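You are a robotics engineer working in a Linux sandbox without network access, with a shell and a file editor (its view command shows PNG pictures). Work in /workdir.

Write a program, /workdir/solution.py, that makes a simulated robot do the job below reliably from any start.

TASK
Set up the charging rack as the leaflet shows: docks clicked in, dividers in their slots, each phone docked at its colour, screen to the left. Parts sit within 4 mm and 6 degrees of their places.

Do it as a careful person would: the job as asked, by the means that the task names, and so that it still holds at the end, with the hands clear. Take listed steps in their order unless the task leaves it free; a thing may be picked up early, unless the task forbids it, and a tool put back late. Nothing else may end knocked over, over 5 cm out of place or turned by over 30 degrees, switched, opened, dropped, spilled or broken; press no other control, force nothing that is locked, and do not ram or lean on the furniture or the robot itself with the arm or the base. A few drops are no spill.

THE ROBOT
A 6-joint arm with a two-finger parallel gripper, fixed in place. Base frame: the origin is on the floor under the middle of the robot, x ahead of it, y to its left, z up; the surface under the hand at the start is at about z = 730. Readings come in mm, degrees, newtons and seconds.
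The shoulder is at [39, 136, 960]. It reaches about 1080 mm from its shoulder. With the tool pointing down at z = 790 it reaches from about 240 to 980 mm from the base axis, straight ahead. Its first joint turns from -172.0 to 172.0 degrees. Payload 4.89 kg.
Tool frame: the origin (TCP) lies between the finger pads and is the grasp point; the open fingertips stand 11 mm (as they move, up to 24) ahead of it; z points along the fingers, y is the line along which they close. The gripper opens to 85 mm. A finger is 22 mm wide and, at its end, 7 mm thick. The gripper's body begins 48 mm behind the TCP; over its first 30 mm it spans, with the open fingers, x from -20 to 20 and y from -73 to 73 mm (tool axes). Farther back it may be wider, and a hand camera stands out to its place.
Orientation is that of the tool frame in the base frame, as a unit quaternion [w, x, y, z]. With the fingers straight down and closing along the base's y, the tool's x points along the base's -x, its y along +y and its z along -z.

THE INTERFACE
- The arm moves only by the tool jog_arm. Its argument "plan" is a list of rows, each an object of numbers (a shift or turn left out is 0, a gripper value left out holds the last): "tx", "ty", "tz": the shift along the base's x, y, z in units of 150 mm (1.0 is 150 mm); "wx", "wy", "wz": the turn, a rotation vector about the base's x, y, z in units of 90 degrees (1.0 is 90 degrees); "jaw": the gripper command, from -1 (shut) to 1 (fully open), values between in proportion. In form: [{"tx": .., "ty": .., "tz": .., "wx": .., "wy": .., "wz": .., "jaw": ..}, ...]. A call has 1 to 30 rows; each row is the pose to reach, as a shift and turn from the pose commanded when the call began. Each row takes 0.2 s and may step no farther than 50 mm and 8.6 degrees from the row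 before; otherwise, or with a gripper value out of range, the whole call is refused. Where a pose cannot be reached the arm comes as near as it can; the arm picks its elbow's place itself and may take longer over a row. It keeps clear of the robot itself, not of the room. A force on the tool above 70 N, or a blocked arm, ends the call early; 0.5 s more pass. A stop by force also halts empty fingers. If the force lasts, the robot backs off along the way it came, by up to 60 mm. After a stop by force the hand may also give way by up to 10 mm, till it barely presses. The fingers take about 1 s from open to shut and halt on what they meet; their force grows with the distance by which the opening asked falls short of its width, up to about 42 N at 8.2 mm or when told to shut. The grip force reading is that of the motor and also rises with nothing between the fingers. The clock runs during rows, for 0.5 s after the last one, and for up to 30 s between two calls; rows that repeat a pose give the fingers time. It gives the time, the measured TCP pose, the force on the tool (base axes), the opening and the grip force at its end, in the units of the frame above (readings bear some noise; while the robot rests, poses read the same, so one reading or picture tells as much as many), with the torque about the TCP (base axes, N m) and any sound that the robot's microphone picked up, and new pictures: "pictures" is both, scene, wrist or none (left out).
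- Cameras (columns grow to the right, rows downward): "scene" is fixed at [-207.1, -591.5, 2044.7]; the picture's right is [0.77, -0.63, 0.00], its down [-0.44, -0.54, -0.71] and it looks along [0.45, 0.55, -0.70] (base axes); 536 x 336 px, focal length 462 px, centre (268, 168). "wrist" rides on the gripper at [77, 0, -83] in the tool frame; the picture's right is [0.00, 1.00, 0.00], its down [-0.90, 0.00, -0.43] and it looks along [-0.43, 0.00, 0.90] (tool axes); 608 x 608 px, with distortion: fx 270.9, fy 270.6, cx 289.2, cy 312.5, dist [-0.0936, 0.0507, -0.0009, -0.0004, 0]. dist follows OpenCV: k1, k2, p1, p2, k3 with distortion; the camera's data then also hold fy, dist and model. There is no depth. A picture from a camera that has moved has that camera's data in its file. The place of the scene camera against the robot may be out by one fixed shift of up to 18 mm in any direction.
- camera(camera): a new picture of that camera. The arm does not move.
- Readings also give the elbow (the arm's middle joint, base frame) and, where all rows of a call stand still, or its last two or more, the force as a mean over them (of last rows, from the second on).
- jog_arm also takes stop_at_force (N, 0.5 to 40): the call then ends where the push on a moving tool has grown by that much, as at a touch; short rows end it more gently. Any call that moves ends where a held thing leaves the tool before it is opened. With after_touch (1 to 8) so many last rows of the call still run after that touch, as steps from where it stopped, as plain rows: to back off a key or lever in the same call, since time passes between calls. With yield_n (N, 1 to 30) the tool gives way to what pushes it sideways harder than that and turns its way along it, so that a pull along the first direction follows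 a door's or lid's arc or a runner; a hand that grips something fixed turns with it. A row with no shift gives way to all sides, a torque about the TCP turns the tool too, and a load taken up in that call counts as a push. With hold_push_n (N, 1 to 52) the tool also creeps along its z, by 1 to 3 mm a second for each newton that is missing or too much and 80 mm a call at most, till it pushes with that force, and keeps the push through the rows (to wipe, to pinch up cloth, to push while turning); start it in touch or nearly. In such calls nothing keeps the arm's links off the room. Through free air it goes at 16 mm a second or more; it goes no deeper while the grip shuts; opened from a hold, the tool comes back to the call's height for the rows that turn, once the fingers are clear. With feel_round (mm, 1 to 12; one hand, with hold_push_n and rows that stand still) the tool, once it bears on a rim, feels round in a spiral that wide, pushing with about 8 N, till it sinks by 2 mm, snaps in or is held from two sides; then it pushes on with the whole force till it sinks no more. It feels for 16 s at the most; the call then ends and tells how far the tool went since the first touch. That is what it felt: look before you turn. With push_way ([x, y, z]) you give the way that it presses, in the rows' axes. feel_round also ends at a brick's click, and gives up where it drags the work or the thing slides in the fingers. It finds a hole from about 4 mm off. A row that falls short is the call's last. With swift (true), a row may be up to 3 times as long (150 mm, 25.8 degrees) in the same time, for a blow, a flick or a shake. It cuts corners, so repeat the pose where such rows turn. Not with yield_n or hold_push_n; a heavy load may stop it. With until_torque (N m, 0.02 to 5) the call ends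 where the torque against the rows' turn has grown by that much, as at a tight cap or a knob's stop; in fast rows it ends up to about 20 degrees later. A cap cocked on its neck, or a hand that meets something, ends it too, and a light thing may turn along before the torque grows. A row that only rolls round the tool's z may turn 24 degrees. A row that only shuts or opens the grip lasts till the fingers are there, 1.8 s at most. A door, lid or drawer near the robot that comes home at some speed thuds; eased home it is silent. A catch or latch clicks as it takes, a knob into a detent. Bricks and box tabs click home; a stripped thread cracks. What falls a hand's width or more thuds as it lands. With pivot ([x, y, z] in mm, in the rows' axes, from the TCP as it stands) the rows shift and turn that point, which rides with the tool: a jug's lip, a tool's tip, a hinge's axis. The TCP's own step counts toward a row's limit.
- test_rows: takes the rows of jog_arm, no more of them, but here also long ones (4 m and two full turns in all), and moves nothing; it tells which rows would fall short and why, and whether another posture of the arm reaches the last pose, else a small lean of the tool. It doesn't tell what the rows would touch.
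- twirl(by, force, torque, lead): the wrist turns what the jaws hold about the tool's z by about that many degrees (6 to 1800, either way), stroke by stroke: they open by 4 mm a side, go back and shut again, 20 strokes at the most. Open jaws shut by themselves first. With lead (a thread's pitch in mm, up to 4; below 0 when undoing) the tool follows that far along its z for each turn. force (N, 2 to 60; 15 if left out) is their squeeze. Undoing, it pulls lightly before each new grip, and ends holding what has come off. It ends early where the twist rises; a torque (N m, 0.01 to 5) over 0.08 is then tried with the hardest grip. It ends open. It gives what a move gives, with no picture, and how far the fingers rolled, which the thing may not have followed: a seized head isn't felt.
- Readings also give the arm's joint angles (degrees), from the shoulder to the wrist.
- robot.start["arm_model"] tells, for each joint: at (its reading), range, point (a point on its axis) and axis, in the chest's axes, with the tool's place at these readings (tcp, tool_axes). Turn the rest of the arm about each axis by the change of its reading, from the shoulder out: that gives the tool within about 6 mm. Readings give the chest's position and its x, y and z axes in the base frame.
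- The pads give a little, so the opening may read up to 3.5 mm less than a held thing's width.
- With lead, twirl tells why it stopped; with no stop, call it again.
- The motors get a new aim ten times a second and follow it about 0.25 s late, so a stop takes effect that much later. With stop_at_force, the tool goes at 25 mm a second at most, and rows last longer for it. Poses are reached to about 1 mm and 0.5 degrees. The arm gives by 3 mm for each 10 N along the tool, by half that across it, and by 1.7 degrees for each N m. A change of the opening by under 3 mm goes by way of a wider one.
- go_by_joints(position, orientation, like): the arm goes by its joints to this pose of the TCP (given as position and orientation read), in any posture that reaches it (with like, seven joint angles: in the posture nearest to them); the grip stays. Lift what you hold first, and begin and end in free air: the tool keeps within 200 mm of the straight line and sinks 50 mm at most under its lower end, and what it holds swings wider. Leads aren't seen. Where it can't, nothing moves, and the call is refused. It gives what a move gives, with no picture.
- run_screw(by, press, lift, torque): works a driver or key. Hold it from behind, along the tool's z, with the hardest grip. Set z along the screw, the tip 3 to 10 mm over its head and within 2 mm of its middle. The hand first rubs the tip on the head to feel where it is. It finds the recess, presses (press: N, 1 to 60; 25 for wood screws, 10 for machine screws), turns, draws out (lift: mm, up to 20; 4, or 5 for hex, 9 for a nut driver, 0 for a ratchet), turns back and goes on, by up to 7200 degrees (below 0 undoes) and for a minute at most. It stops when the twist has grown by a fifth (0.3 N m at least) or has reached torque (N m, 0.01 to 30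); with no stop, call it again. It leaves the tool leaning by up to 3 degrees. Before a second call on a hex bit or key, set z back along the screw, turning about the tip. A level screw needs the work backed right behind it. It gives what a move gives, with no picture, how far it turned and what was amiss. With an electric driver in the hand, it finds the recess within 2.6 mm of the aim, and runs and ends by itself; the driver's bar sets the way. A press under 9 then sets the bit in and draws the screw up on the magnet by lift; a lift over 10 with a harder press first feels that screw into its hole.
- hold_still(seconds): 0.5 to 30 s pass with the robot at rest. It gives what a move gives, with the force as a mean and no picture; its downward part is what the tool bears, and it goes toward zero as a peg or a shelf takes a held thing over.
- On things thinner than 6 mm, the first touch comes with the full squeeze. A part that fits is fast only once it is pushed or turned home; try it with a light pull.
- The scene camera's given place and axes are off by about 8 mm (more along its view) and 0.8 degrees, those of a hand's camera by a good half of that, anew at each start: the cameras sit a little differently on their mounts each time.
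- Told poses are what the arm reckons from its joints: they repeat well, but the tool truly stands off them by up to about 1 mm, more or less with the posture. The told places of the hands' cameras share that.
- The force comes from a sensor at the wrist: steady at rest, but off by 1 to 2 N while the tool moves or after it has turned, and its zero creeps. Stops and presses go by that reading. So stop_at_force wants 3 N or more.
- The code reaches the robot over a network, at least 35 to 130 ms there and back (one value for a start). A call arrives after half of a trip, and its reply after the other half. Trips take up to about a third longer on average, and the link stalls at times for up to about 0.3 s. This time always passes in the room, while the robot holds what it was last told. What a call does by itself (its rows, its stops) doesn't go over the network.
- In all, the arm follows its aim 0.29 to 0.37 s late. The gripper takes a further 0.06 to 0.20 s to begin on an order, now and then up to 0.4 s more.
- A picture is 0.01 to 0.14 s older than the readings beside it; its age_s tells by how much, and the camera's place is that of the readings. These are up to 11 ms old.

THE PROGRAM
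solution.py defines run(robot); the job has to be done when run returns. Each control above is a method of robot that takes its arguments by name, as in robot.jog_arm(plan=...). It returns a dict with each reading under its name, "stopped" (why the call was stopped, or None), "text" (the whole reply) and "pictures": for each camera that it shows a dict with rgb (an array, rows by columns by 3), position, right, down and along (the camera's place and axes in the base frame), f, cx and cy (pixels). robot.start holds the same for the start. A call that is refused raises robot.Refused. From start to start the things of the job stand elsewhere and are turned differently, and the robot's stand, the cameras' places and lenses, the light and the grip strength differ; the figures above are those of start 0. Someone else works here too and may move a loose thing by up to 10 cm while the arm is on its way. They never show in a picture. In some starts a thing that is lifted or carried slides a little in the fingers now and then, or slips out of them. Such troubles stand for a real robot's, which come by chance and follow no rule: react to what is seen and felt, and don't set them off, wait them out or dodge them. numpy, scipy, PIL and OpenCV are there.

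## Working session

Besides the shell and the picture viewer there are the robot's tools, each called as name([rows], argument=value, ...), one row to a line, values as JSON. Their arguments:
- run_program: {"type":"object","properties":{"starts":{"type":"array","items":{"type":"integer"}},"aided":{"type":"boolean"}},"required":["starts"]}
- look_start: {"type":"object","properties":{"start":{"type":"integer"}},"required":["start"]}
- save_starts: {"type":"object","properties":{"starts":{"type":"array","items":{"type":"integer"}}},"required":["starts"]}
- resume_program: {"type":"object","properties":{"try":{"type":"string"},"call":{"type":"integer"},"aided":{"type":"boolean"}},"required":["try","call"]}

Start 0 reads:
time: 0.0
position: [510.4, 206.1, 1039.3]
orientation: [-0.001, 0.0, 1.0, 0.0]
ft_force: [0.0, 0.0, 0.0]
torque: [0.0, 0.0, 0.0]
finger_gap: 85.2
grasp_force: 0.0
joint angles: [8.9, -0.1, 0.0, 105.4, 105.2, 90.0, 8.8]
elbow: [58.2, 7.1, 1384.8]
chest position: [0.1, -0.1, 959.8]
chest axes: [[1.0, 0.0, 0.0], [0.0, 1.0, 0.0], [0.0, 0.0, 1.0]]
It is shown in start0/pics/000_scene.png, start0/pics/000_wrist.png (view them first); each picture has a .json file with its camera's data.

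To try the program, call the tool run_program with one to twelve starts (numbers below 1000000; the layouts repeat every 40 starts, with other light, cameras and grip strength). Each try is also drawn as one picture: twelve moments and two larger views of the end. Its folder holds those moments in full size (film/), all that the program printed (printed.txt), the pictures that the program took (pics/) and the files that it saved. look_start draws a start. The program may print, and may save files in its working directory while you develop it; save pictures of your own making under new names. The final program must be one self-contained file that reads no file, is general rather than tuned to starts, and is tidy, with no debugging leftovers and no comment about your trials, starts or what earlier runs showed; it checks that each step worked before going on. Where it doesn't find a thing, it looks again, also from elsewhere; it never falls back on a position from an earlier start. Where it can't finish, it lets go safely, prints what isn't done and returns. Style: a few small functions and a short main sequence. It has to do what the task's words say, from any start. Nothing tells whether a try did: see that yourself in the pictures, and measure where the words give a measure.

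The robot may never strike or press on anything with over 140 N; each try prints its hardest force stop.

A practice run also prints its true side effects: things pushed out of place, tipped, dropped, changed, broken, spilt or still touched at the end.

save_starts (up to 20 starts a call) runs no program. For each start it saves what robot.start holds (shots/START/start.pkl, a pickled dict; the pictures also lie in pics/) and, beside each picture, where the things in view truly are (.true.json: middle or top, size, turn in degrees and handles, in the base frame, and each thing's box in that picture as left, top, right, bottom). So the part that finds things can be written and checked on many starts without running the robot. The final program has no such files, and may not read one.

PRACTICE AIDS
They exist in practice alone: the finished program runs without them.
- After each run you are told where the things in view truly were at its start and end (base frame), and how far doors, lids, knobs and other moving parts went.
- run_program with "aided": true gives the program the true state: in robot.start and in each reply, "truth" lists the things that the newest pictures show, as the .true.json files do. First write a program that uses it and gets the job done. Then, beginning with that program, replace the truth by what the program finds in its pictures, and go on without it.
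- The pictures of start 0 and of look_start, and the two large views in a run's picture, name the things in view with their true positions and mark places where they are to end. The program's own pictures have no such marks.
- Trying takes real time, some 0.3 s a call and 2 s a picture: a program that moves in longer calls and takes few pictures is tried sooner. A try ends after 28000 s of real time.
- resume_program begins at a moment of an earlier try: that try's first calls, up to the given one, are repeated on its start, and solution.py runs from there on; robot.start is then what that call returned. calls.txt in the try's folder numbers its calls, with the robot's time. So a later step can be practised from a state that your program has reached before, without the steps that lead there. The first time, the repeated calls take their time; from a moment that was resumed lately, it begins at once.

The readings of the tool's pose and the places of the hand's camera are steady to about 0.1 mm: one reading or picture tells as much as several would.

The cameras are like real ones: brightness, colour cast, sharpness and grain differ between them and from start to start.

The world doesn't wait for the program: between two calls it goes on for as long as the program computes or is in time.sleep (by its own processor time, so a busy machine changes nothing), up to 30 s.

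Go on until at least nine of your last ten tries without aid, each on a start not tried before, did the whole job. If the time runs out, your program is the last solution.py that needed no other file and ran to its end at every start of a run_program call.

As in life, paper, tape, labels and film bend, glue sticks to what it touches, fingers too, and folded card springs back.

```bash
cd /workdir; ls -laR . | head -50; cat start0/pics/*.json; nproc; python3 -V; python3 -c "import cv2, scipy, numpy; print(cv2.__version__, scipy.__version__, numpy.__version__)"; pip list 2>/dev/null
```

```text
.:
total 16
drwxr-xr-x  4 agent agent 4096 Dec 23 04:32 .
drwxr-xr-x 22 root  root  4096 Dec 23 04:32 ..
drwxr-xr-x  2 agent agent 4096 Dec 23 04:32 pics
drwxr-xr-x  3 agent agent 4096 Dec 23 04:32 start0

./pics:
total 8
drwxr-xr-x 2 agent agent 4096 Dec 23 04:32 .
drwxr-xr-x 4 agent agent 4096 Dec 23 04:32 ..

./start0:
total 12
drwxr-xr-x 3 agent agent 4096 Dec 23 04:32 .
drwxr-xr-x 4 agent agent 4096 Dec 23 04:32 ..
drwxr-xr-x 2 agent agent 4096 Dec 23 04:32 pics

./start0/pics:
total 876
drwxr-xr-x 2 agent agent   4096 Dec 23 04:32 .
drwxr-xr-x 3 agent agent   4096 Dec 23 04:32 ..
-rw-r--r-- 1 agent agent    198 Jan  1  1970 000_scene.json
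-rw-r--r-- 1 agent agent 368793 Jan  1  1970 000_scene.png
-rw-r--r-- 1 agent agent    273 Jan  1  1970 000_wrist.json
-rw-r--r-- 1 agent agent 506943 Jan  1  1970 000_wrist.png
{"position": [-207.1, -591.5, 2044.7], "right": [0.7743, -0.6328, 0.0], "down": [-0.4443, -0.5436, -0.7121], "along": [0.4507, 0.5514, -0.7021], "f": 461.6, "cx": 268.0, "cy": 168.0, "age_s": 0.096}{"position": [434.3, 206.4, 1121.7], "right": [-0.0014, 1.0, -0.0002], "down": [0.9031, 0.0013, 0.4294], "along": [0.4294, 0.0004, -0.9031], "f": 270.9, "cx": 289.2, "cy": 312.5, "fy": 270.6, "dist": [-0.0936, 0.0507, -0.0009, -0.0004, 0], "model": "radial", "age_s": 0.09}2
Python 3.13.15
4.12.0 1.16.1 2.3.5
```

View /workdir/start0/pics/000_scene.png

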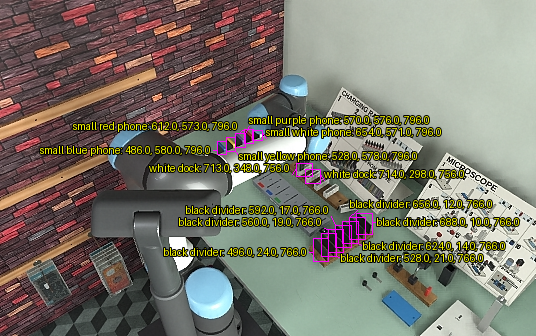

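View /workdir/start0/pics/000_wrist.png

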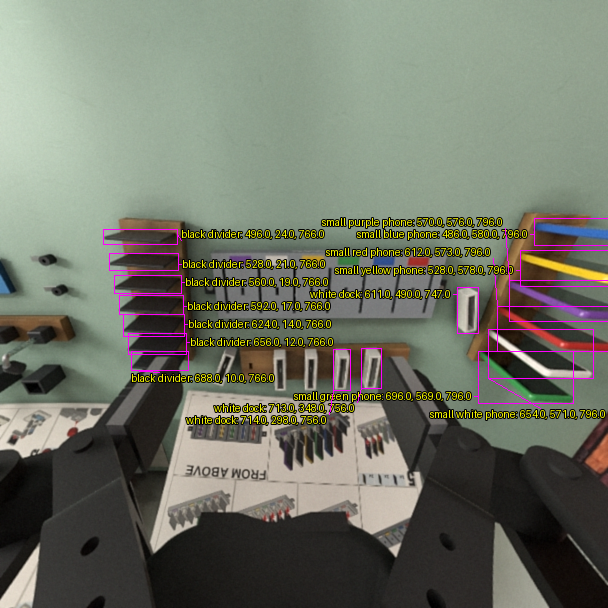

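save_starts(starts=[0,1,2,3,4,5,6,7,8,9,10,11,12,13,14,15,16,17,18,19])

```text
shots/0: start.pkl, pics/000_scene.true.json, pics/000_wrist.true.json
shots/1: start.pkl, pics/000_scene.true.json, pics/000_wrist.true.json
shots/2: start.pkl, pics/000_scene.true.json, pics/000_wrist.true.json
shots/3: start.pkl, pics/000_scene.true.json, pics/000_wrist.true.json
shots/4: start.pkl, pics/000_scene.true.json, pics/000_wrist.true.json
shots/5: start.pkl, pics/000_scene.true.json, pics/000_wrist.true.json
shots/6: start.pkl, pics/000_scene.true.json, pics/000_wrist.true.json
shots/7: start.pkl, pics/000_scene.true.json, pics/000_wrist.true.json
shots/8: start.pkl, pics/000_scene.true.json, pics/000_wrist.true.json
shots/9: start.pkl, pics/000_scene.true.json, pics/000_wrist.true.json
shots/10: start.pkl, pics/000_scene.true.json, pics/000_wrist.true.json
shots/11: start.pkl, pics/000_scene.true.json, pics/000_wrist.true.json
shots/12: start.pkl, pics/000_scene.true.json, pics/000_wrist.true.json
shots/13: start.pkl, pics/000_scene.true.json, pics/000_wrist.true.json
shots/14: start.pkl, pics/000_scene.true.json, pics/000_wrist.true.json
shots/15: start.pkl, pics/000_scene.true.json, pics/000_wrist.true.json
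shots/16: start.pkl, pics/000_scene.true.json, pics/000_wrist.true.json
shots/17: start.pkl, pics/000_scene.true.json, pics/000_wrist.true.json
shots/18: start.pkl, pics/000_scene.true.json, pics/000_wrist.true.json
shots/19: start.pkl, pics/000_scene.true.json, pics/000_wrist.true.json
```

look_start(start=1)

```text
time: 0.0
position: [631.2, 80.0, 1057.1]
orientation: [0.0, 0.0, 1.0, 0.0]
ft_force: [0.0, 0.0, 0.0]
torque: [0.0, 0.0, 0.0]
finger_gap: 85.2
grasp_force: 0.0
joint angles: [-5.4, 10.5, 0.0, 91.1, 101.5, 90.0, -5.5]
elbow: [137.0, -0.2, 1378.1]
chest position: [-0.1, 0.1, 959.9]
chest axes: [[1.0, 0.0, 0.0], [0.0, 1.0, 0.0], [0.0, 0.0, 1.0]]
pictures: runs/002_start1/pics/000_scene.png, runs/002_start1/pics/000_wrist.png
```

```bash
cd /workdir; ls -R shots/0 runs; python3 -c "
import json
for c in ['scene','wrist']:
    d=json.load(open(f'shots/0/pics/000_{c}.true.json'))
    print(type(d))
    for x in (d if isinstance(d,list) else d.items()): print(x)
import pickle
s=pickle.load(open('shots/0/start.pkl','rb'))
for k,v in s.items():
    if k!='pictures': print(k,v)
for k,v in s['pictures'].items():
    print(k,{a:(b if a!='rgb' else b.shape) for a,b in v.items()})
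"
```

```text
runs:
002_start1

runs/002_start1:
pics

runs/002_start1/pics:
000_scene.json
000_scene.png
000_wrist.json
000_wrist.png

shots/0:
pics
start.pkl

shots/0/pics:
000_scene.json
000_scene.png
000_scene.true.json
000_wrist.json
000_wrist.png
000_wrist.true.json
<class 'dict'>
('time_s', 0.0)
('things', [{'name': 'black divider', 'centre': [496.0, 24.0, 766.0], 'size': [4.0, 70.0, 62.0], 'yaw': -4.0, 'tilt': 0, 'foot_top_z': [735.0, 797.0], 'box': [313, 238, 328, 261]}, {'name': 'black divider', 'centre': [528.0, 21.0, 766.0], 'size': [4.0, 70.0, 62.0], 'yaw': -4.0, 'tilt': 0, 'foot_top_z': [735.0, 797.0], 'box': [321, 233, 336, 256]}, {'name': 'black divider', 'centre': [560.0, 19.0, 766.0], 'size': [4.0, 70.0, 62.0], 'yaw': -4.0, 'tilt': 0, 'foot_top_z': [735.0, 797.0], 'box': [328, 229, 343, 252]}, {'name': 'black divider', 'centre': [592.0, 17.0, 766.0], 'size': [4.0, 70.0, 62.0], 'yaw': -4.0, 'tilt': 0, 'foot_top_z': [735.0, 797.0], 'box': [335, 225, 351, 247]}, {'name': 'black divider', 'centre': [624.0, 14.0, 766.0], 'size': [4.0, 70.0, 62.0], 'yaw': -4.0, 'tilt': 0, 'foot_top_z': [735.0, 797.0], 'box': [342, 221, 358, 243]}, {'name': 'black divider', 'centre': [656.0, 12.0, 766.0], 'size': [4.0, 70.0, 62.0], 'yaw': -4.0, 'tilt': 0, 'foot_top_z': [735.0, 797.0], 'box': [349, 217, 365, 239]}, {'name': 'black divider', 'centre': [688.0, 10.0, 766.0], 'size': [4.0, 70.0, 62.0], 'yaw': -4.0, 'tilt': 0, 'foot_top_z': [735.0, 797.0], 'box': [356, 213, 372, 234]}, {'name': 'small red phone', 'centre': [612.0, 573.0, 796.0], 'size': [9.0, 58.0, 122.0], 'yaw': -3.0, 'tilt': 0, 'foot_top_z': [735.0, 857.0], 'box': [244, 129, 253, 143]}, {'name': 'small blue phone', 'centre': [486.0, 580.0, 796.0], 'size': [9.0, 58.0, 122.0], 'yaw': -3.0, 'tilt': 0, 'foot_top_z':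 [735.0, 857.0], 'box': [217, 141, 226, 154]}, {'name': 'small green phone', 'centre': [696.0, 569.0, 796.0], 'size': [9.0, 58.0, 122.0], 'yaw': -3.0, 'tilt': 0, 'foot_top_z': [735.0, 857.0]}, {'name': 'small yellow phone', 'centre': [528.0, 578.0, 796.0], 'size': [9.0, 58.0, 122.0], 'yaw': -3.0, 'tilt': 0, 'foot_top_z': [735.0, 857.0], 'box': [226, 137, 235, 151]}, {'name': 'small white phone', 'centre': [654.0, 571.0, 796.0], 'size': [9.0, 58.0, 122.0], 'yaw': -3.0, 'tilt': 0, 'foot_top_z': [735.0, 857.0], 'box': [252, 130, 262, 140]}, {'name': 'small purple phone', 'centre': [570.0, 576.0, 796.0], 'size': [9.0, 58.0, 122.0], 'yaw': -3.0, 'tilt': 0, 'foot_top_z': [735.0, 857.0], 'box': [235, 133, 245, 147]}, {'name': 'white dock', 'centre': [611.0, 490.0, 747.0], 'size': [18.0, 66.0, 34.0], 'yaw': -75.0, 'tilt': 0, 'foot_top_z': [730.0, 764.0]}, {'name': 'white dock', 'centre': [713.0, 348.0, 756.0], 'size': [18.0, 66.0, 34.0], 'yaw': -89.0, 'tilt': 0, 'foot_top_z': [739.0, 773.0], 'box': [296, 163, 312, 176]}, {'name': 'white dock', 'centre': [714.0, 298.0, 756.0], 'size': [18.0, 66.0, 34.0], 'yaw': -89.0, 'tilt': 0, 'foot_top_z': [739.0, 773.0], 'box': [305, 169, 320, 183]}])
<class 'dict'>
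('time_s', 0.0)
('things', [{'name': 'black divider', 'centre': [496.0, 24.0, 766.0], 'size': [4.0, 70.0, 62.0], 'yaw': -4.0, 'tilt': 0, 'foot_top_z': [735.0, 797.0], 'box': [103, 229, 177, 244]}, {'name': 'black divider', 'centre': [528.0, 21.0, 766.0], 'size': [4.0, 70.0, 62.0], 'yaw': -4.0, 'tilt': 0, 'foot_top_z': [735.0, 797.0], 'box': [109, 253, 178, 270]}, {'name': 'black divider', 'centre': [560.0, 19.0, 766.0], 'size': [4.0, 70.0, 62.0], 'yaw': -4.0, 'tilt': 0, 'foot_top_z': [735.0, 797.0], 'box': [114, 275, 181, 293]}, {'name': 'black divider', 'centre': [592.0, 17.0, 766.0], 'size': [4.0, 70.0, 62.0], 'yaw': -4.0, 'tilt': 0, 'foot_top_z': [735.0, 797.0], 'box': [119, 295, 183, 314]}, {'name': 'black divider', 'centre': [624.0, 14.0, 766.0], 'size': [4.0, 70.0, 62.0], 'yaw': -4.0, 'tilt': 0, 'foot_top_z': [735.0, 797.0], 'box': [123, 314, 184, 336]}, {'name': 'black divider', 'centre': [656.0, 12.0, 766.0], 'size': [4.0, 70.0, 62.0], 'yaw': -4.0, 'tilt': 0, 'foot_top_z': [735.0, 797.0], 'box': [128, 333, 186, 354]}, {'name': 'black divider', 'centre': [688.0, 10.0, 766.0], 'size': [4.0, 70.0, 62.0], 'yaw': -4.0, 'tilt': 0, 'foot_top_z': [735.0, 797.0], 'box': [131, 351, 188, 370]}, {'name': 'small red phone', 'centre': [612.0, 573.0, 796.0], 'size': [9.0, 58.0, 122.0], 'yaw': -3.0, 'tilt': 0, 'foot_top_z': [735.0, 857.0], 'box': [497, 306, 614, 351]}, {'name': 'small blue phone', 'centre': [486.0, 580.0, 796.0], 'size': [9.0, 58.0, 122.0], 'yaw': -3.0, 'tilt': 0, 'foot_top_z': [735.0, 857.0], 'box': [534, 218, 646, 245]}, {'name': 'small green phone', 'centre': [696.0, 569.0, 796.0], 'size': [9.0, 58.0, 122.0], 'yaw': -3.0, 'tilt': 0, 'foot_top_z': [735.0, 857.0], 'box': [478, 351, 573, 403]}, {'name': 'small yellow phone', 'centre': [528.0, 578.0, 796.0], 'size':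 [9.0, 58.0, 122.0], 'yaw': -3.0, 'tilt': 0, 'foot_top_z': [735.0, 857.0], 'box': [520, 250, 644, 286]}, {'name': 'small white phone', 'centre': [654.0, 571.0, 796.0], 'size': [9.0, 58.0, 122.0], 'yaw': -3.0, 'tilt': 0, 'foot_top_z': [735.0, 857.0], 'box': [488, 329, 593, 378]}, {'name': 'small purple phone', 'centre': [570.0, 576.0, 796.0], 'size': [9.0, 58.0, 122.0], 'yaw': -3.0, 'tilt': 0, 'foot_top_z': [735.0, 857.0], 'box': [509, 280, 642, 321]}, {'name': 'white dock', 'centre': [611.0, 490.0, 747.0], 'size': [18.0, 66.0, 34.0], 'yaw': -75.0, 'tilt': 0, 'foot_top_z': [730.0, 764.0], 'box': [457, 287, 478, 333]}, {'name': 'white dock', 'centre': [713.0, 348.0, 756.0], 'size': [18.0, 66.0, 34.0], 'yaw': -89.0, 'tilt': 0, 'foot_top_z': [739.0, 773.0], 'box': [361, 348, 381, 388]}, {'name': 'white dock', 'centre': [714.0, 298.0, 756.0], 'size': [18.0, 66.0, 34.0], 'yaw': -89.0, 'tilt': 0, 'foot_top_z': [739.0, 773.0], 'box': [333, 349, 350, 390]}])
stopped None
text time: 0.0
position: [510.4, 206.1, 1039.3]
orientation: [-0.001, 0.0, 1.0, 0.0]
ft_force: [0.0, 0.0, 0.0]
torque: [0.0, 0.0, 0.0]
finger_gap: 85.2
grasp_force: 0.0
joint angles: [8.9, -0.1, 0.0, 105.4, 105.2, 90.0, 8.8]
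elbow: [58.2, 7.1, 1384.8]
chest position: [0.1, -0.1, 959.8]
chest axes: [[1.0, 0.0, 0.0], [0.0, 1.0, 0.0], [0.0, 0.0, 1.0]]
time 0.0
position [510.4, 206.1, 1039.3]
orientation [-0.001, 0.0, 1.0, 0.0]
ft_force [0.0, 0.0, 0.0]
torque [0.0, 0.0, 0.0]
finger_gap 85.2
grasp_force 0.0
joint angles [8.9, -0.1, 0.0, 105.4, 105.2, 90.0, 8.8]
elbow [58.2, 7.1, 1384.8]
chest position [0.1, -0.1, 959.8]
chest axes [[1.0, 0.0, 0.0], [0.0, 1.0, 0.0], [0.0, 0.0, 1.0]]
arm_model {'at': [8.89, -0.11, 0.0, 105.43, 105.23, 89.99, 8.85], 'range': [[-170.0, 170.0], [-95.0, 112.0], [0.0, 0.0], [2.0, 164.0], [-66.0, 273.0], [-170.0, 170.0], [-175.0, 175.0]], 'point': [[60.0, 0.0, 0.0], [38.7, 136.3, 0.0], [38.7, 136.3, 0.0], [58.1, 6.8, 425.0], [431.7, 65.2, 321.4], [412.1, 190.7, 321.4], [510.7, 206.1, 221.3]], 'axis': [[0.0, 0.0, 1.0], [-0.1545, 0.988, 0.0], [0.0, 0.0, 0.0], [-0.1545, 0.988, 0.0], [0.1545, -0.988, 0.0], [-0.988, -0.1545, 0.0016], [-0.0016, 0.0, -1.0]], 'slides': [False, False, False, False, False, False, False], 'tcp': [510.5, 206.1, 79.2], 'tool_axes': [[-1.0, -0.0007, 0.0016], [-0.0007, 1.0, 0.0], [-0.0016, 0.0, -1.0]]}
scene {'position': array([-207.1, -591.5, 2044.7]), 'right': array([ 0.7743, -0.6328,  0.    ]), 'down': array([-0.4443, -0.5436, -0.7121]), 'along': array([ 0.4507,  0.5514, -0.7021]), 'f': 461.6, 'cx': 268.0, 'cy': 168.0, 'age_s': 0.096, 'rgb': (336, 536, 3)}
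wrist {'position': array([ 434.3,  206.4, 1121.7]), 'right': array([-1.4e-03,  1.0e+00, -2.0e-04]), 'down': array([0.9031, 0.0013, 0.4294]), 'along': array([ 4.294e-01,  4.000e-04, -9.031e-01]), 'f': 270.9, 'cx': 289.2, 'cy': 312.5, 'fy': 270.6, 'dist': array([-0.0936,  0.0507, -0.0009, -0.0004,  0.    ]), 'model': 'radial', 'age_s': 0.09, 'rgb': (608, 608, 3)}
```

View /workdir/runs/002_start1/pics/000_wrist.png

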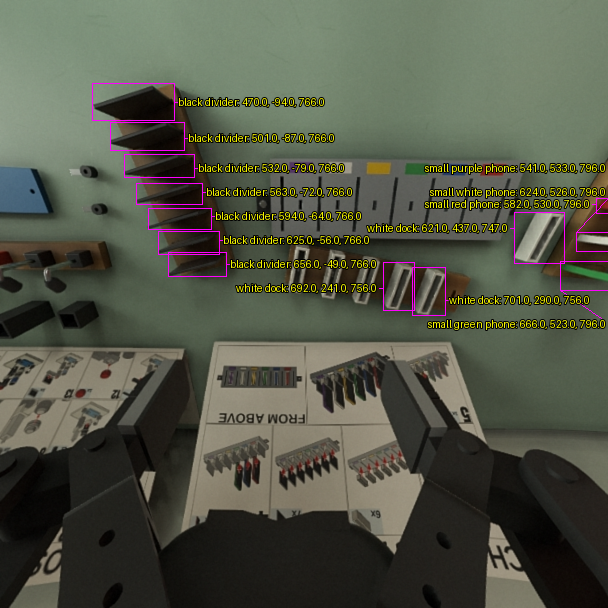

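View /workdir/runs/002_start1/pics/000_scene.png

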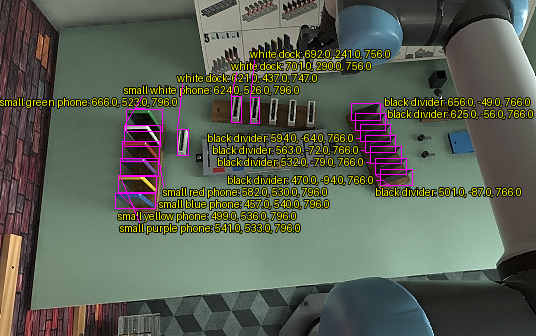

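```bash
cd /workdir; mkdir -p tmp; cat > mont.py <<'E'
import sys, cv2, numpy as np
def mont(files, cols, out, scale=1.0, crop=None):
    ims=[]
    for f in files:
        im=cv2.imread(f) if isinstance(f,str) else f
        if crop: im=im[crop[1]:crop[3],crop[0]:crop[2]]
        ims.append(cv2.resize(im,None,fx=scale,fy=scale,interpolation=cv2.INTER_CUBIC if scale>1 else cv2.INTER_AREA))
    h=max(i.shape[0] for i in ims); w=max(i.shape[1] for i in ims)
    rows=(len(ims)+cols-1)//cols
    M=np.zeros((rows*h,cols*w,3),np.uint8)
    for k,i in enumerate(ims):
        M[(k//cols)*h:(k//cols)*h+i.shape[0],(k%cols)*w:(k%cols)*w+i.shape[1]]=i
    cv2.imwrite(out,M)
if __name__=='__main__':
    mont(sys.argv[4:],int(sys.argv[2]),sys.argv[1],float(sys.argv[3]))
E
python3 mont.py tmp/a.png 3 1 shots/{2,3,4,5,6,7}/pics/000_wrist.png;python3 mont.py tmp/b.png 3 1 shots/{0,1,2,3,4,5,6,7,8,9,10,11}/pics/000_scene.png
```

```text
(no output)
```

View /workdir/tmp/a.png

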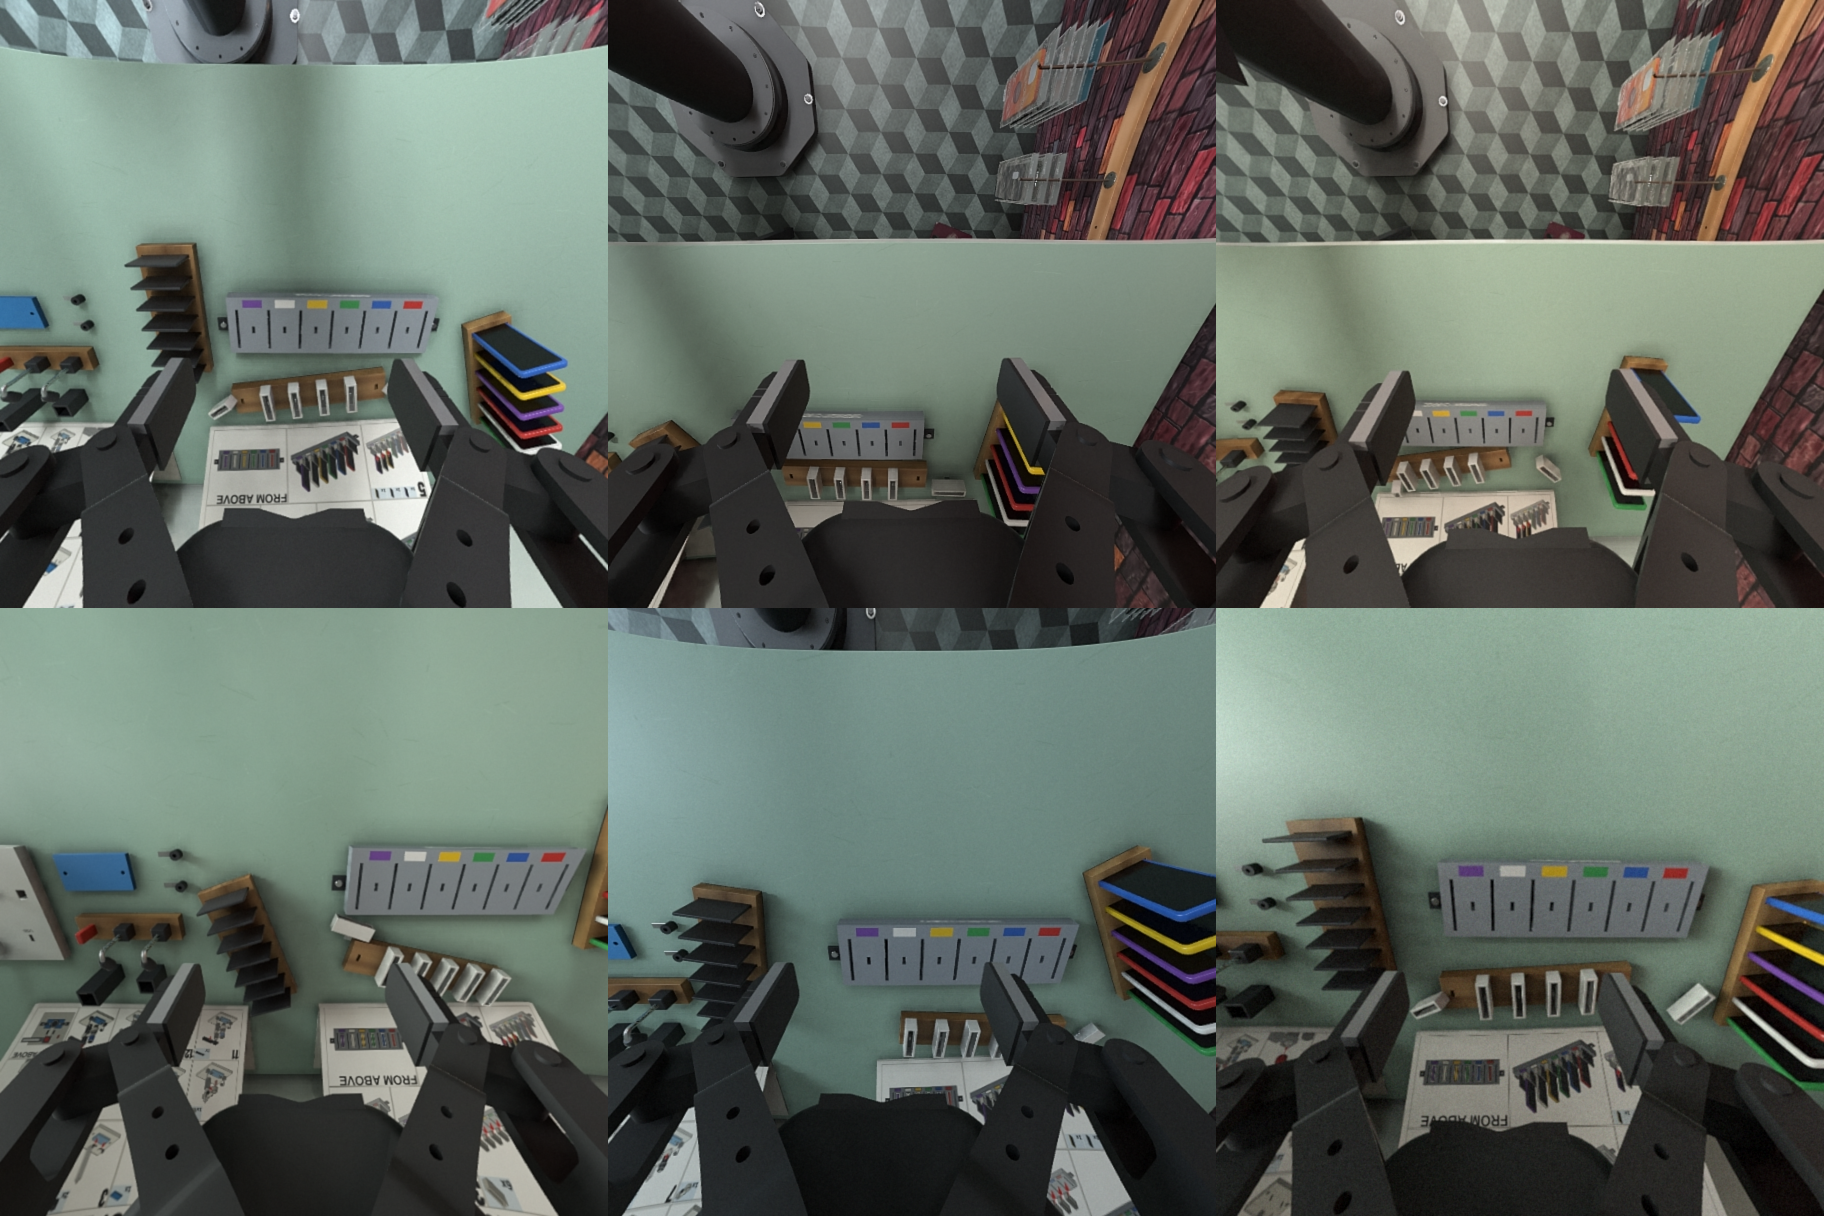

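View /workdir/tmp/b.png

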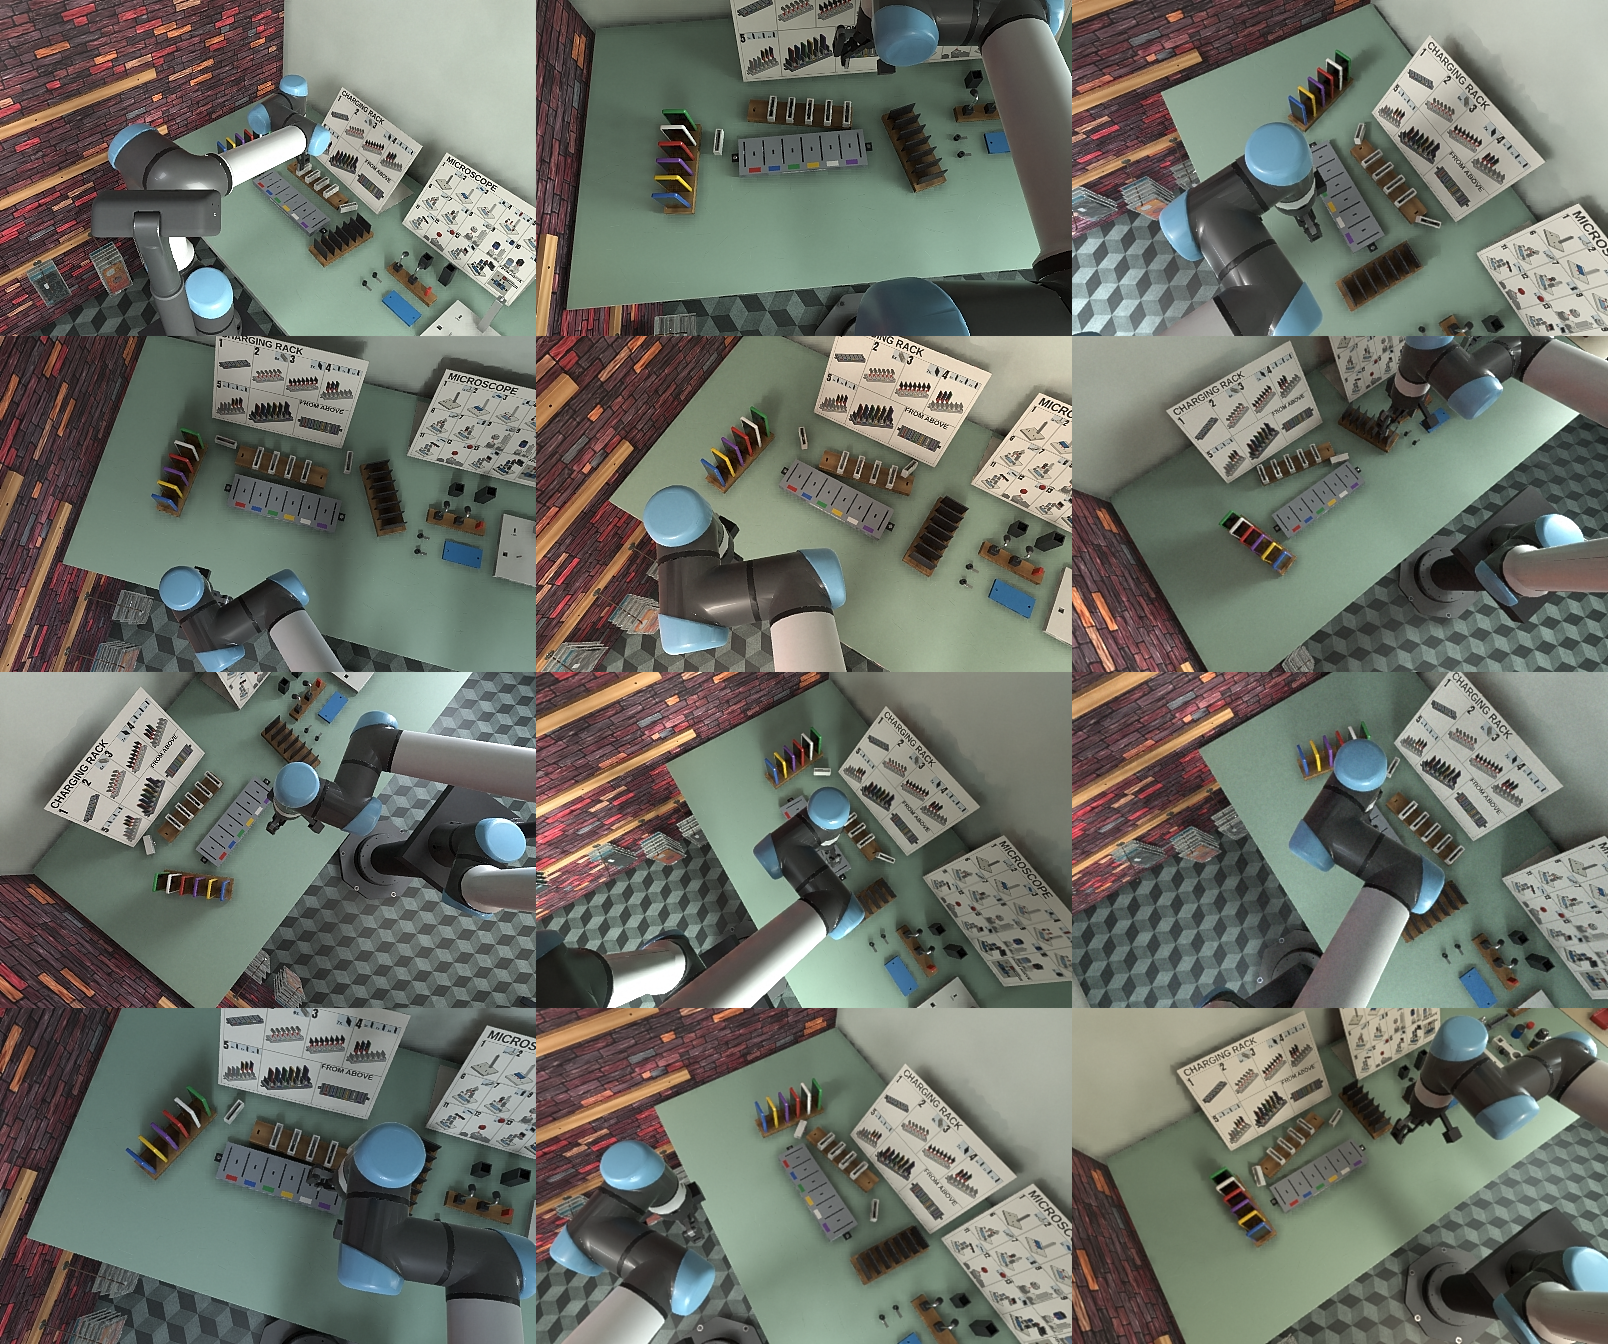

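save_starts(starts=[20,21,22,23,24,25,26,27,28,29,30,31,32,33,34,35,36,37,38,39])

```text
shots/20: start.pkl, pics/000_scene.true.json, pics/000_wrist.true.json
shots/21: start.pkl, pics/000_scene.true.json, pics/000_wrist.true.json
shots/22: start.pkl, pics/000_scene.true.json, pics/000_wrist.true.json
shots/23: start.pkl, pics/000_scene.true.json, pics/000_wrist.true.json
shots/24: start.pkl, pics/000_scene.true.json, pics/000_wrist.true.json
shots/25: start.pkl, pics/000_scene.true.json, pics/000_wrist.true.json
shots/26: start.pkl, pics/000_scene.true.json, pics/000_wrist.true.json
shots/27: start.pkl, pics/000_scene.true.json, pics/000_wrist.true.json
shots/28: start.pkl, pics/000_scene.true.json, pics/000_wrist.true.json
shots/29: start.pkl, pics/000_scene.true.json, pics/000_wrist.true.json
shots/30: start.pkl, pics/000_scene.true.json, pics/000_wrist.true.json
shots/31: start.pkl, pics/000_scene.true.json, pics/000_wrist.true.json
shots/32: start.pkl, pics/000_scene.true.json, pics/000_wrist.true.json
shots/33: start.pkl, pics/000_scene.true.json, pics/000_wrist.true.json
shots/34: start.pkl, pics/000_scene.true.json, pics/000_wrist.true.json
shots/35: start.pkl, pics/000_scene.true.json, pics/000_wrist.true.json
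shots/36: start.pkl, pics/000_scene.true.json, pics/000_wrist.true.json
shots/37: start.pkl, pics/000_scene.true.json, pics/000_wrist.true.json
shots/38: start.pkl, pics/000_scene.true.json, pics/000_wrist.true.json
shots/39: start.pkl, pics/000_scene.true.json, pics/000_wrist.true.json
```

```bash
cd /workdir; python3 -c "
import json,pickle
names=set()
for s in range(20):
    T={}
    for c in ['scene','wrist']:
        d=json.load(open(f'shots/{s}/pics/000_{c}.true.json'))
        for k in d: names.add(k)
        for t in d['things']:
            T[(t['name'],tuple(t['centre']))]=t
            for k in t: names.add(k)
            names.add(t['name'])
    st=pickle.load(open(f'shots/{s}/start.pkl','rb'))
    print(s,st['position'],st['chest position'])
    print('   docks',[(t['centre'],t['yaw'],t['tilt']) for t in T.values() if 'dock' in t['name']])
    dv=[(t['centre'],t['yaw']) for t in T.values() if 'divider' in t['name']]
    print('   div',len(dv),dv[:1],dv[-1:])
    ph=sorted([(t['centre'],t['name'][6:-6],t['yaw']) for t in T.values() if 'phone' in t['name']])
    print('   ph',ph[:1],[p[1] for p in ph])
print(names)
"
```

```text
0 [510.4, 206.1, 1039.3] [0.1, -0.1, 959.8]
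   docks [([611.0, 490.0, 747.0], -75.0, 0), ([713.0, 348.0, 756.0], -89.0, 0), ([714.0, 298.0, 756.0], -89.0, 0)]
   div 7 [([496.0, 24.0, 766.0], -4.0)] [([688.0, 10.0, 766.0], -4.0)]
   ph [([486.0, 580.0, 796.0], 'blue', -3.0)] ['blue', 'yellow', 'purple', 'red', 'white', 'green']
1 [631.2, 80.0, 1057.1] [-0.1, 0.1, 959.9]
   docks [([621.0, 437.0, 747.0], 83.0, 0), ([701.0, 290.0, 756.0], -100.0, 0), ([692.0, 241.0, 756.0], -100.0, 0)]
   div 7 [([470.0, -94.0, 766.0], 14.0)] [([656.0, -49.0, 766.0], 14.0)]
   ph [([457.0, 540.0, 796.0], 'blue', -5.0)] ['blue', 'yellow', 'purple', 'red', 'white', 'green']
2 [541.6, 203.2, 1049.6] [0.0, -0.2, 960.0]
   docks [([821.0, 403.0, 748.0], -40.0, 24), ([808.0, 313.0, 756.0], -82.0, 0), ([815.0, 264.0, 756.0], -82.0, 0)]
   div 7 [([561.0, 21.0, 766.0], 0.0)] [([753.0, 22.0, 766.0], 0.0)]
   ph [([682.0, 539.0, 796.0], 'blue', 21.0)] ['blue', 'yellow', 'purple', 'red', 'white', 'green']
3 [347.0, 492.1, 995.5] [-0.1, 0.1, 960.0]
   docks [([815.0, 592.0, 747.0], -4.0, 0), ([786.0, 480.0, 756.0], -91.0, 0), ([785.0, 430.0, 756.0], -91.0, 0)]
   div 7 [([682.0, 46.0, 766.0], 26.0)] [([855.0, 130.0, 766.0], 26.0)]
   ph [([573.0, 699.0, 796.0], 'blue', -5.0)] ['blue', 'yellow', 'purple', 'red', 'white', 'green']
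4 [340.7, 412.5, 1030.4] [-0.2, 0.1, 959.9]
   docks [([798.0, 502.0, 747.0], 129.0, 0), ([780.0, 353.0, 756.0], -79.0, 0), ([790.0, 304.0, 756.0], -79.0, 0)]
   div 7 [([621.0, 30.0, 766.0], -4.0)] [([812.0, 16.0, 766.0], -4.0)]
   ph [([546.0, 650.0, 796.0], 'blue', -7.0)] ['blue', 'yellow', 'purple', 'red', 'white', 'green']
5 [533.6, 122.0, 1036.9] [-0.1, 0.2, 959.8]
   docks [([762.0, 477.0, 756.0], -103.0, 0), ([750.0, 428.0, 756.0], -103.0, 0), ([739.0, 379.0, 756.0], -103.0, 0)]
   div 7 [([594.0, 27.0, 766.0], 19.0)] [([776.0, 88.0, 766.0], 19.0)]
   ph [([464.0, 589.0, 796.0], 'blue', 16.0)] ['blue', 'yellow', 'purple', 'red', 'white', 'green']
6 [540.6, 281.2, 985.2] [0.0, 0.1, 960.0]
   docks [([861.0, 621.0, 739.0], -120.0, 90), ([837.0, 506.0, 756.0], -93.0, 0), ([835.0, 456.0, 756.0], -93.0, 0)]
   div 7 [([592.0, 58.0, 766.0], -9.0)] [([782.0, 29.0, 766.0], -9.0)]
   ph [([553.0, 572.0, 796.0], 'blue', 31.0)] ['blue', 'yellow', 'purple', 'red', 'white', 'green']
7 [528.4, 186.8, 987.0] [-0.1, 0.1, 960.0]
   docks [([744.0, 477.0, 747.0], 57.0, 0), ([710.0, 306.0, 756.0], -86.0, 0), ([714.0, 256.0, 756.0], -86.0, 0)]
   div 7 [([490.0, -29.0, 766.0], 2.0)] [([681.0, -24.0, 766.0], 2.0)]
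   ph [([568.0, 557.0, 796.0], 'blue', 6.0)] ['blue', 'yellow', 'purple', 'red', 'white', 'green']
8 [491.1, 353.3, 1033.9] [0.3, -0.0, 960.0]
   docks [([746.0, 479.0, 747.0], 117.0, 0), ([698.0, 330.0, 756.0], -79.0, 0), ([708.0, 281.0, 756.0], -79.0, 0)]
   div 7 [([477.0, 39.0, 766.0], -2.0)] [([669.0, 34.0, 766.0], -2.0)]
   ph [([504.0, 640.0, 796.0], 'blue', -12.0)] ['blue', 'yellow', 'purple', 'red', 'white', 'green']
9 [524.1, 198.1, 1052.3] [-0.1, -0.1, 960.0]
   docks [([707.0, 494.0, 747.0], 70.0, 0), ([673.0, 366.0, 756.0], -92.0, 0), ([672.0, 316.0, 756.0], -92.0, 0)]
   div 7 [([575.0, 22.0, 766.0], -10.0)] [([764.0, -10.0, 766.0], -10.0)]
   ph [([501.0, 664.0, 796.0], 'blue', -24.0)] ['blue', 'yellow', 'purple', 'red', 'white', 'green']
10 [335.2, 329.2, 993.0] [-0.1, 0.1, 960.2]
   docks [([751.0, 539.0, 739.0], -54.0, 90), ([792.0, 446.0, 756.0], -77.0, 0), ([803.0, 397.0, 756.0], -77.0, 0)]
   div 7 [([660.0, 39.0, 766.0], -4.0)] [([852.0, 26.0, 766.0], -4.0)]
   ph [([637.0, 617.0, 796.0], 'blue', -4.0)] ['blue', 'yellow', 'purple', 'red', 'white', 'green']
11 [535.5, 122.8, 1054.8] [0.0, -0.1, 959.9]
   docks [([778.0, 492.0, 748.0], 69.0, 27), ([804.0, 413.0, 756.0], -73.0, 0), ([818.0, 365.0, 756.0], -73.0, 0)]
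   div 7 [([699.0, 46.0, 766.0], 1.0)] [([891.0, 49.0, 766.0], 1.0)]
   ph [([598.0, 576.0, 796.0], 'blue', 3.0)] ['blue', 'yellow', 'purple', 'red', 'white', 'green']
12 [340.5, 344.4, 1024.3] [0.0, -0.0, 959.9]
   docks [([682.0, 537.0, 747.0], 101.0, 0), ([682.0, 438.0, 756.0], -87.0, 0), ([685.0, 388.0, 756.0], -87.0, 0)]
   div 7 [([525.0, 100.0, 766.0], -12.0)] [([713.0, 62.0, 766.0], -12.0)]
   ph [([506.0, 620.0, 796.0], 'blue', 17.0)] ['blue', 'yellow', 'purple', 'red', 'white', 'green']
13 [616.5, 63.3, 981.2] [0.1, 0.0, 960.1]
   docks [([777.0, 482.0, 747.0], -48.0, 0), ([778.0, 369.0, 756.0], -85.0, 0), ([783.0, 319.0, 756.0], -85.0, 0)]
   div 7 [([583.0, 29.0, 766.0], -14.0)] [([769.0, -16.0, 766.0], -14.0)]
   ph [([623.0, 608.0, 796.0], 'blue', -2.0)] ['blue', 'yellow', 'purple', 'red', 'white', 'green']
14 [580.1, -193.9, 1043.2] [0.1, -0.0, 959.9]
   docks [([710.0, 360.0, 756.0], -88.0, 0), ([711.0, 310.0, 756.0], -88.0, 0), ([713.0, 260.0, 756.0], -88.0, 0)]
   div 7 [([437.0, -26.0, 766.0], 1.0)] [([629.0, -24.0, 766.0], 1.0)]
   ph [([477.0, 564.0, 796.0], 'blue', -25.0)] ['blue', 'yellow', 'purple', 'red', 'white', 'green']
15 [351.6, 530.5, 997.5] [0.0, 0.1, 960.0]
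   docks [([725.0, 558.0, 747.0], -45.0, 0), ([742.0, 408.0, 756.0], -82.0, 0), ([749.0, 358.0, 756.0], -82.0, 0)]
   div 7 [([475.0, 66.0, 766.0], 29.0)] [([643.0, 158.0, 766.0], 29.0)]
   ph [([534.0, 662.0, 796.0], 'blue', 0.0)] ['blue', 'yellow', 'purple', 'red', 'white', 'green']
16 [586.0, 50.4, 1047.2] [0.1, 0.0, 960.0]
   docks [([753.0, 463.0, 756.0], -80.0, 0), ([762.0, 414.0, 756.0], -80.0, 0), ([771.0, 365.0, 756.0], -80.0, 0)]
   div 7 [([663.0, -49.0, 766.0], 1.0)] [([855.0, -44.0, 766.0], 1.0)]
   ph [([643.0, 573.0, 796.0], 'blue', -9.0)] ['blue', 'yellow', 'purple', 'red', 'white', 'green']
17 [505.9, -0.6, 1006.8] [0.1, 0.1, 959.8]
   docks [([843.0, 385.0, 747.0], -61.0, 0), ([810.0, 295.0, 756.0], -90.0, 0), ([810.0, 245.0, 756.0], -90.0, 0)]
   div 7 [([642.0, -72.0, 766.0], 4.0)] [([833.0, -57.0, 766.0], 4.0)]
   ph [([648.0, 484.0, 796.0], 'blue', 28.0)] ['blue', 'yellow', 'purple', 'red', 'white', 'green']
18 [176.5, 506.9, 1043.0] [-0.1, 0.0, 960.1]
   docks [([741.0, 556.0, 739.0], -91.0, 90), ([760.0, 445.0, 756.0], -90.0, 0), ([760.0, 395.0, 756.0], -90.0, 0)]
   div 7 [([584.0, 53.0, 766.0], -5.0)] [([775.0, 37.0, 766.0], -5.0)]
   ph [([561.0, 696.0, 796.0], 'blue', -22.0)] ['blue', 'yellow', 'purple', 'red', 'white', 'green']
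19 [509.0, 234.0, 977.5] [-0.0, 0.2, 960.1]
   docks [([882.0, 445.0, 747.0], 127.0, 0), ([837.0, 328.0, 756.0], -95.0, 0), ([833.0, 278.0, 756.0], -95.0, 0)]
   div 7 [([724.0, 14.0, 766.0], -1.0)] [([916.0, 12.0, 766.0], -1.0)]
   ph [([711.0, 528.0, 796.0], 'blue', 5.0)] ['blue', 'yellow', 'purple', 'red', 'white', 'green']
{'yaw', 'small blue phone', 'size', 'centre', 'tilt', 'foot_top_z', 'small yellow phone', 'white dock', 'small white phone', 'box', 'time_s', 'name', 'small green phone', 'small red phone', 'small purple phone', 'black divider', 'things'}
```

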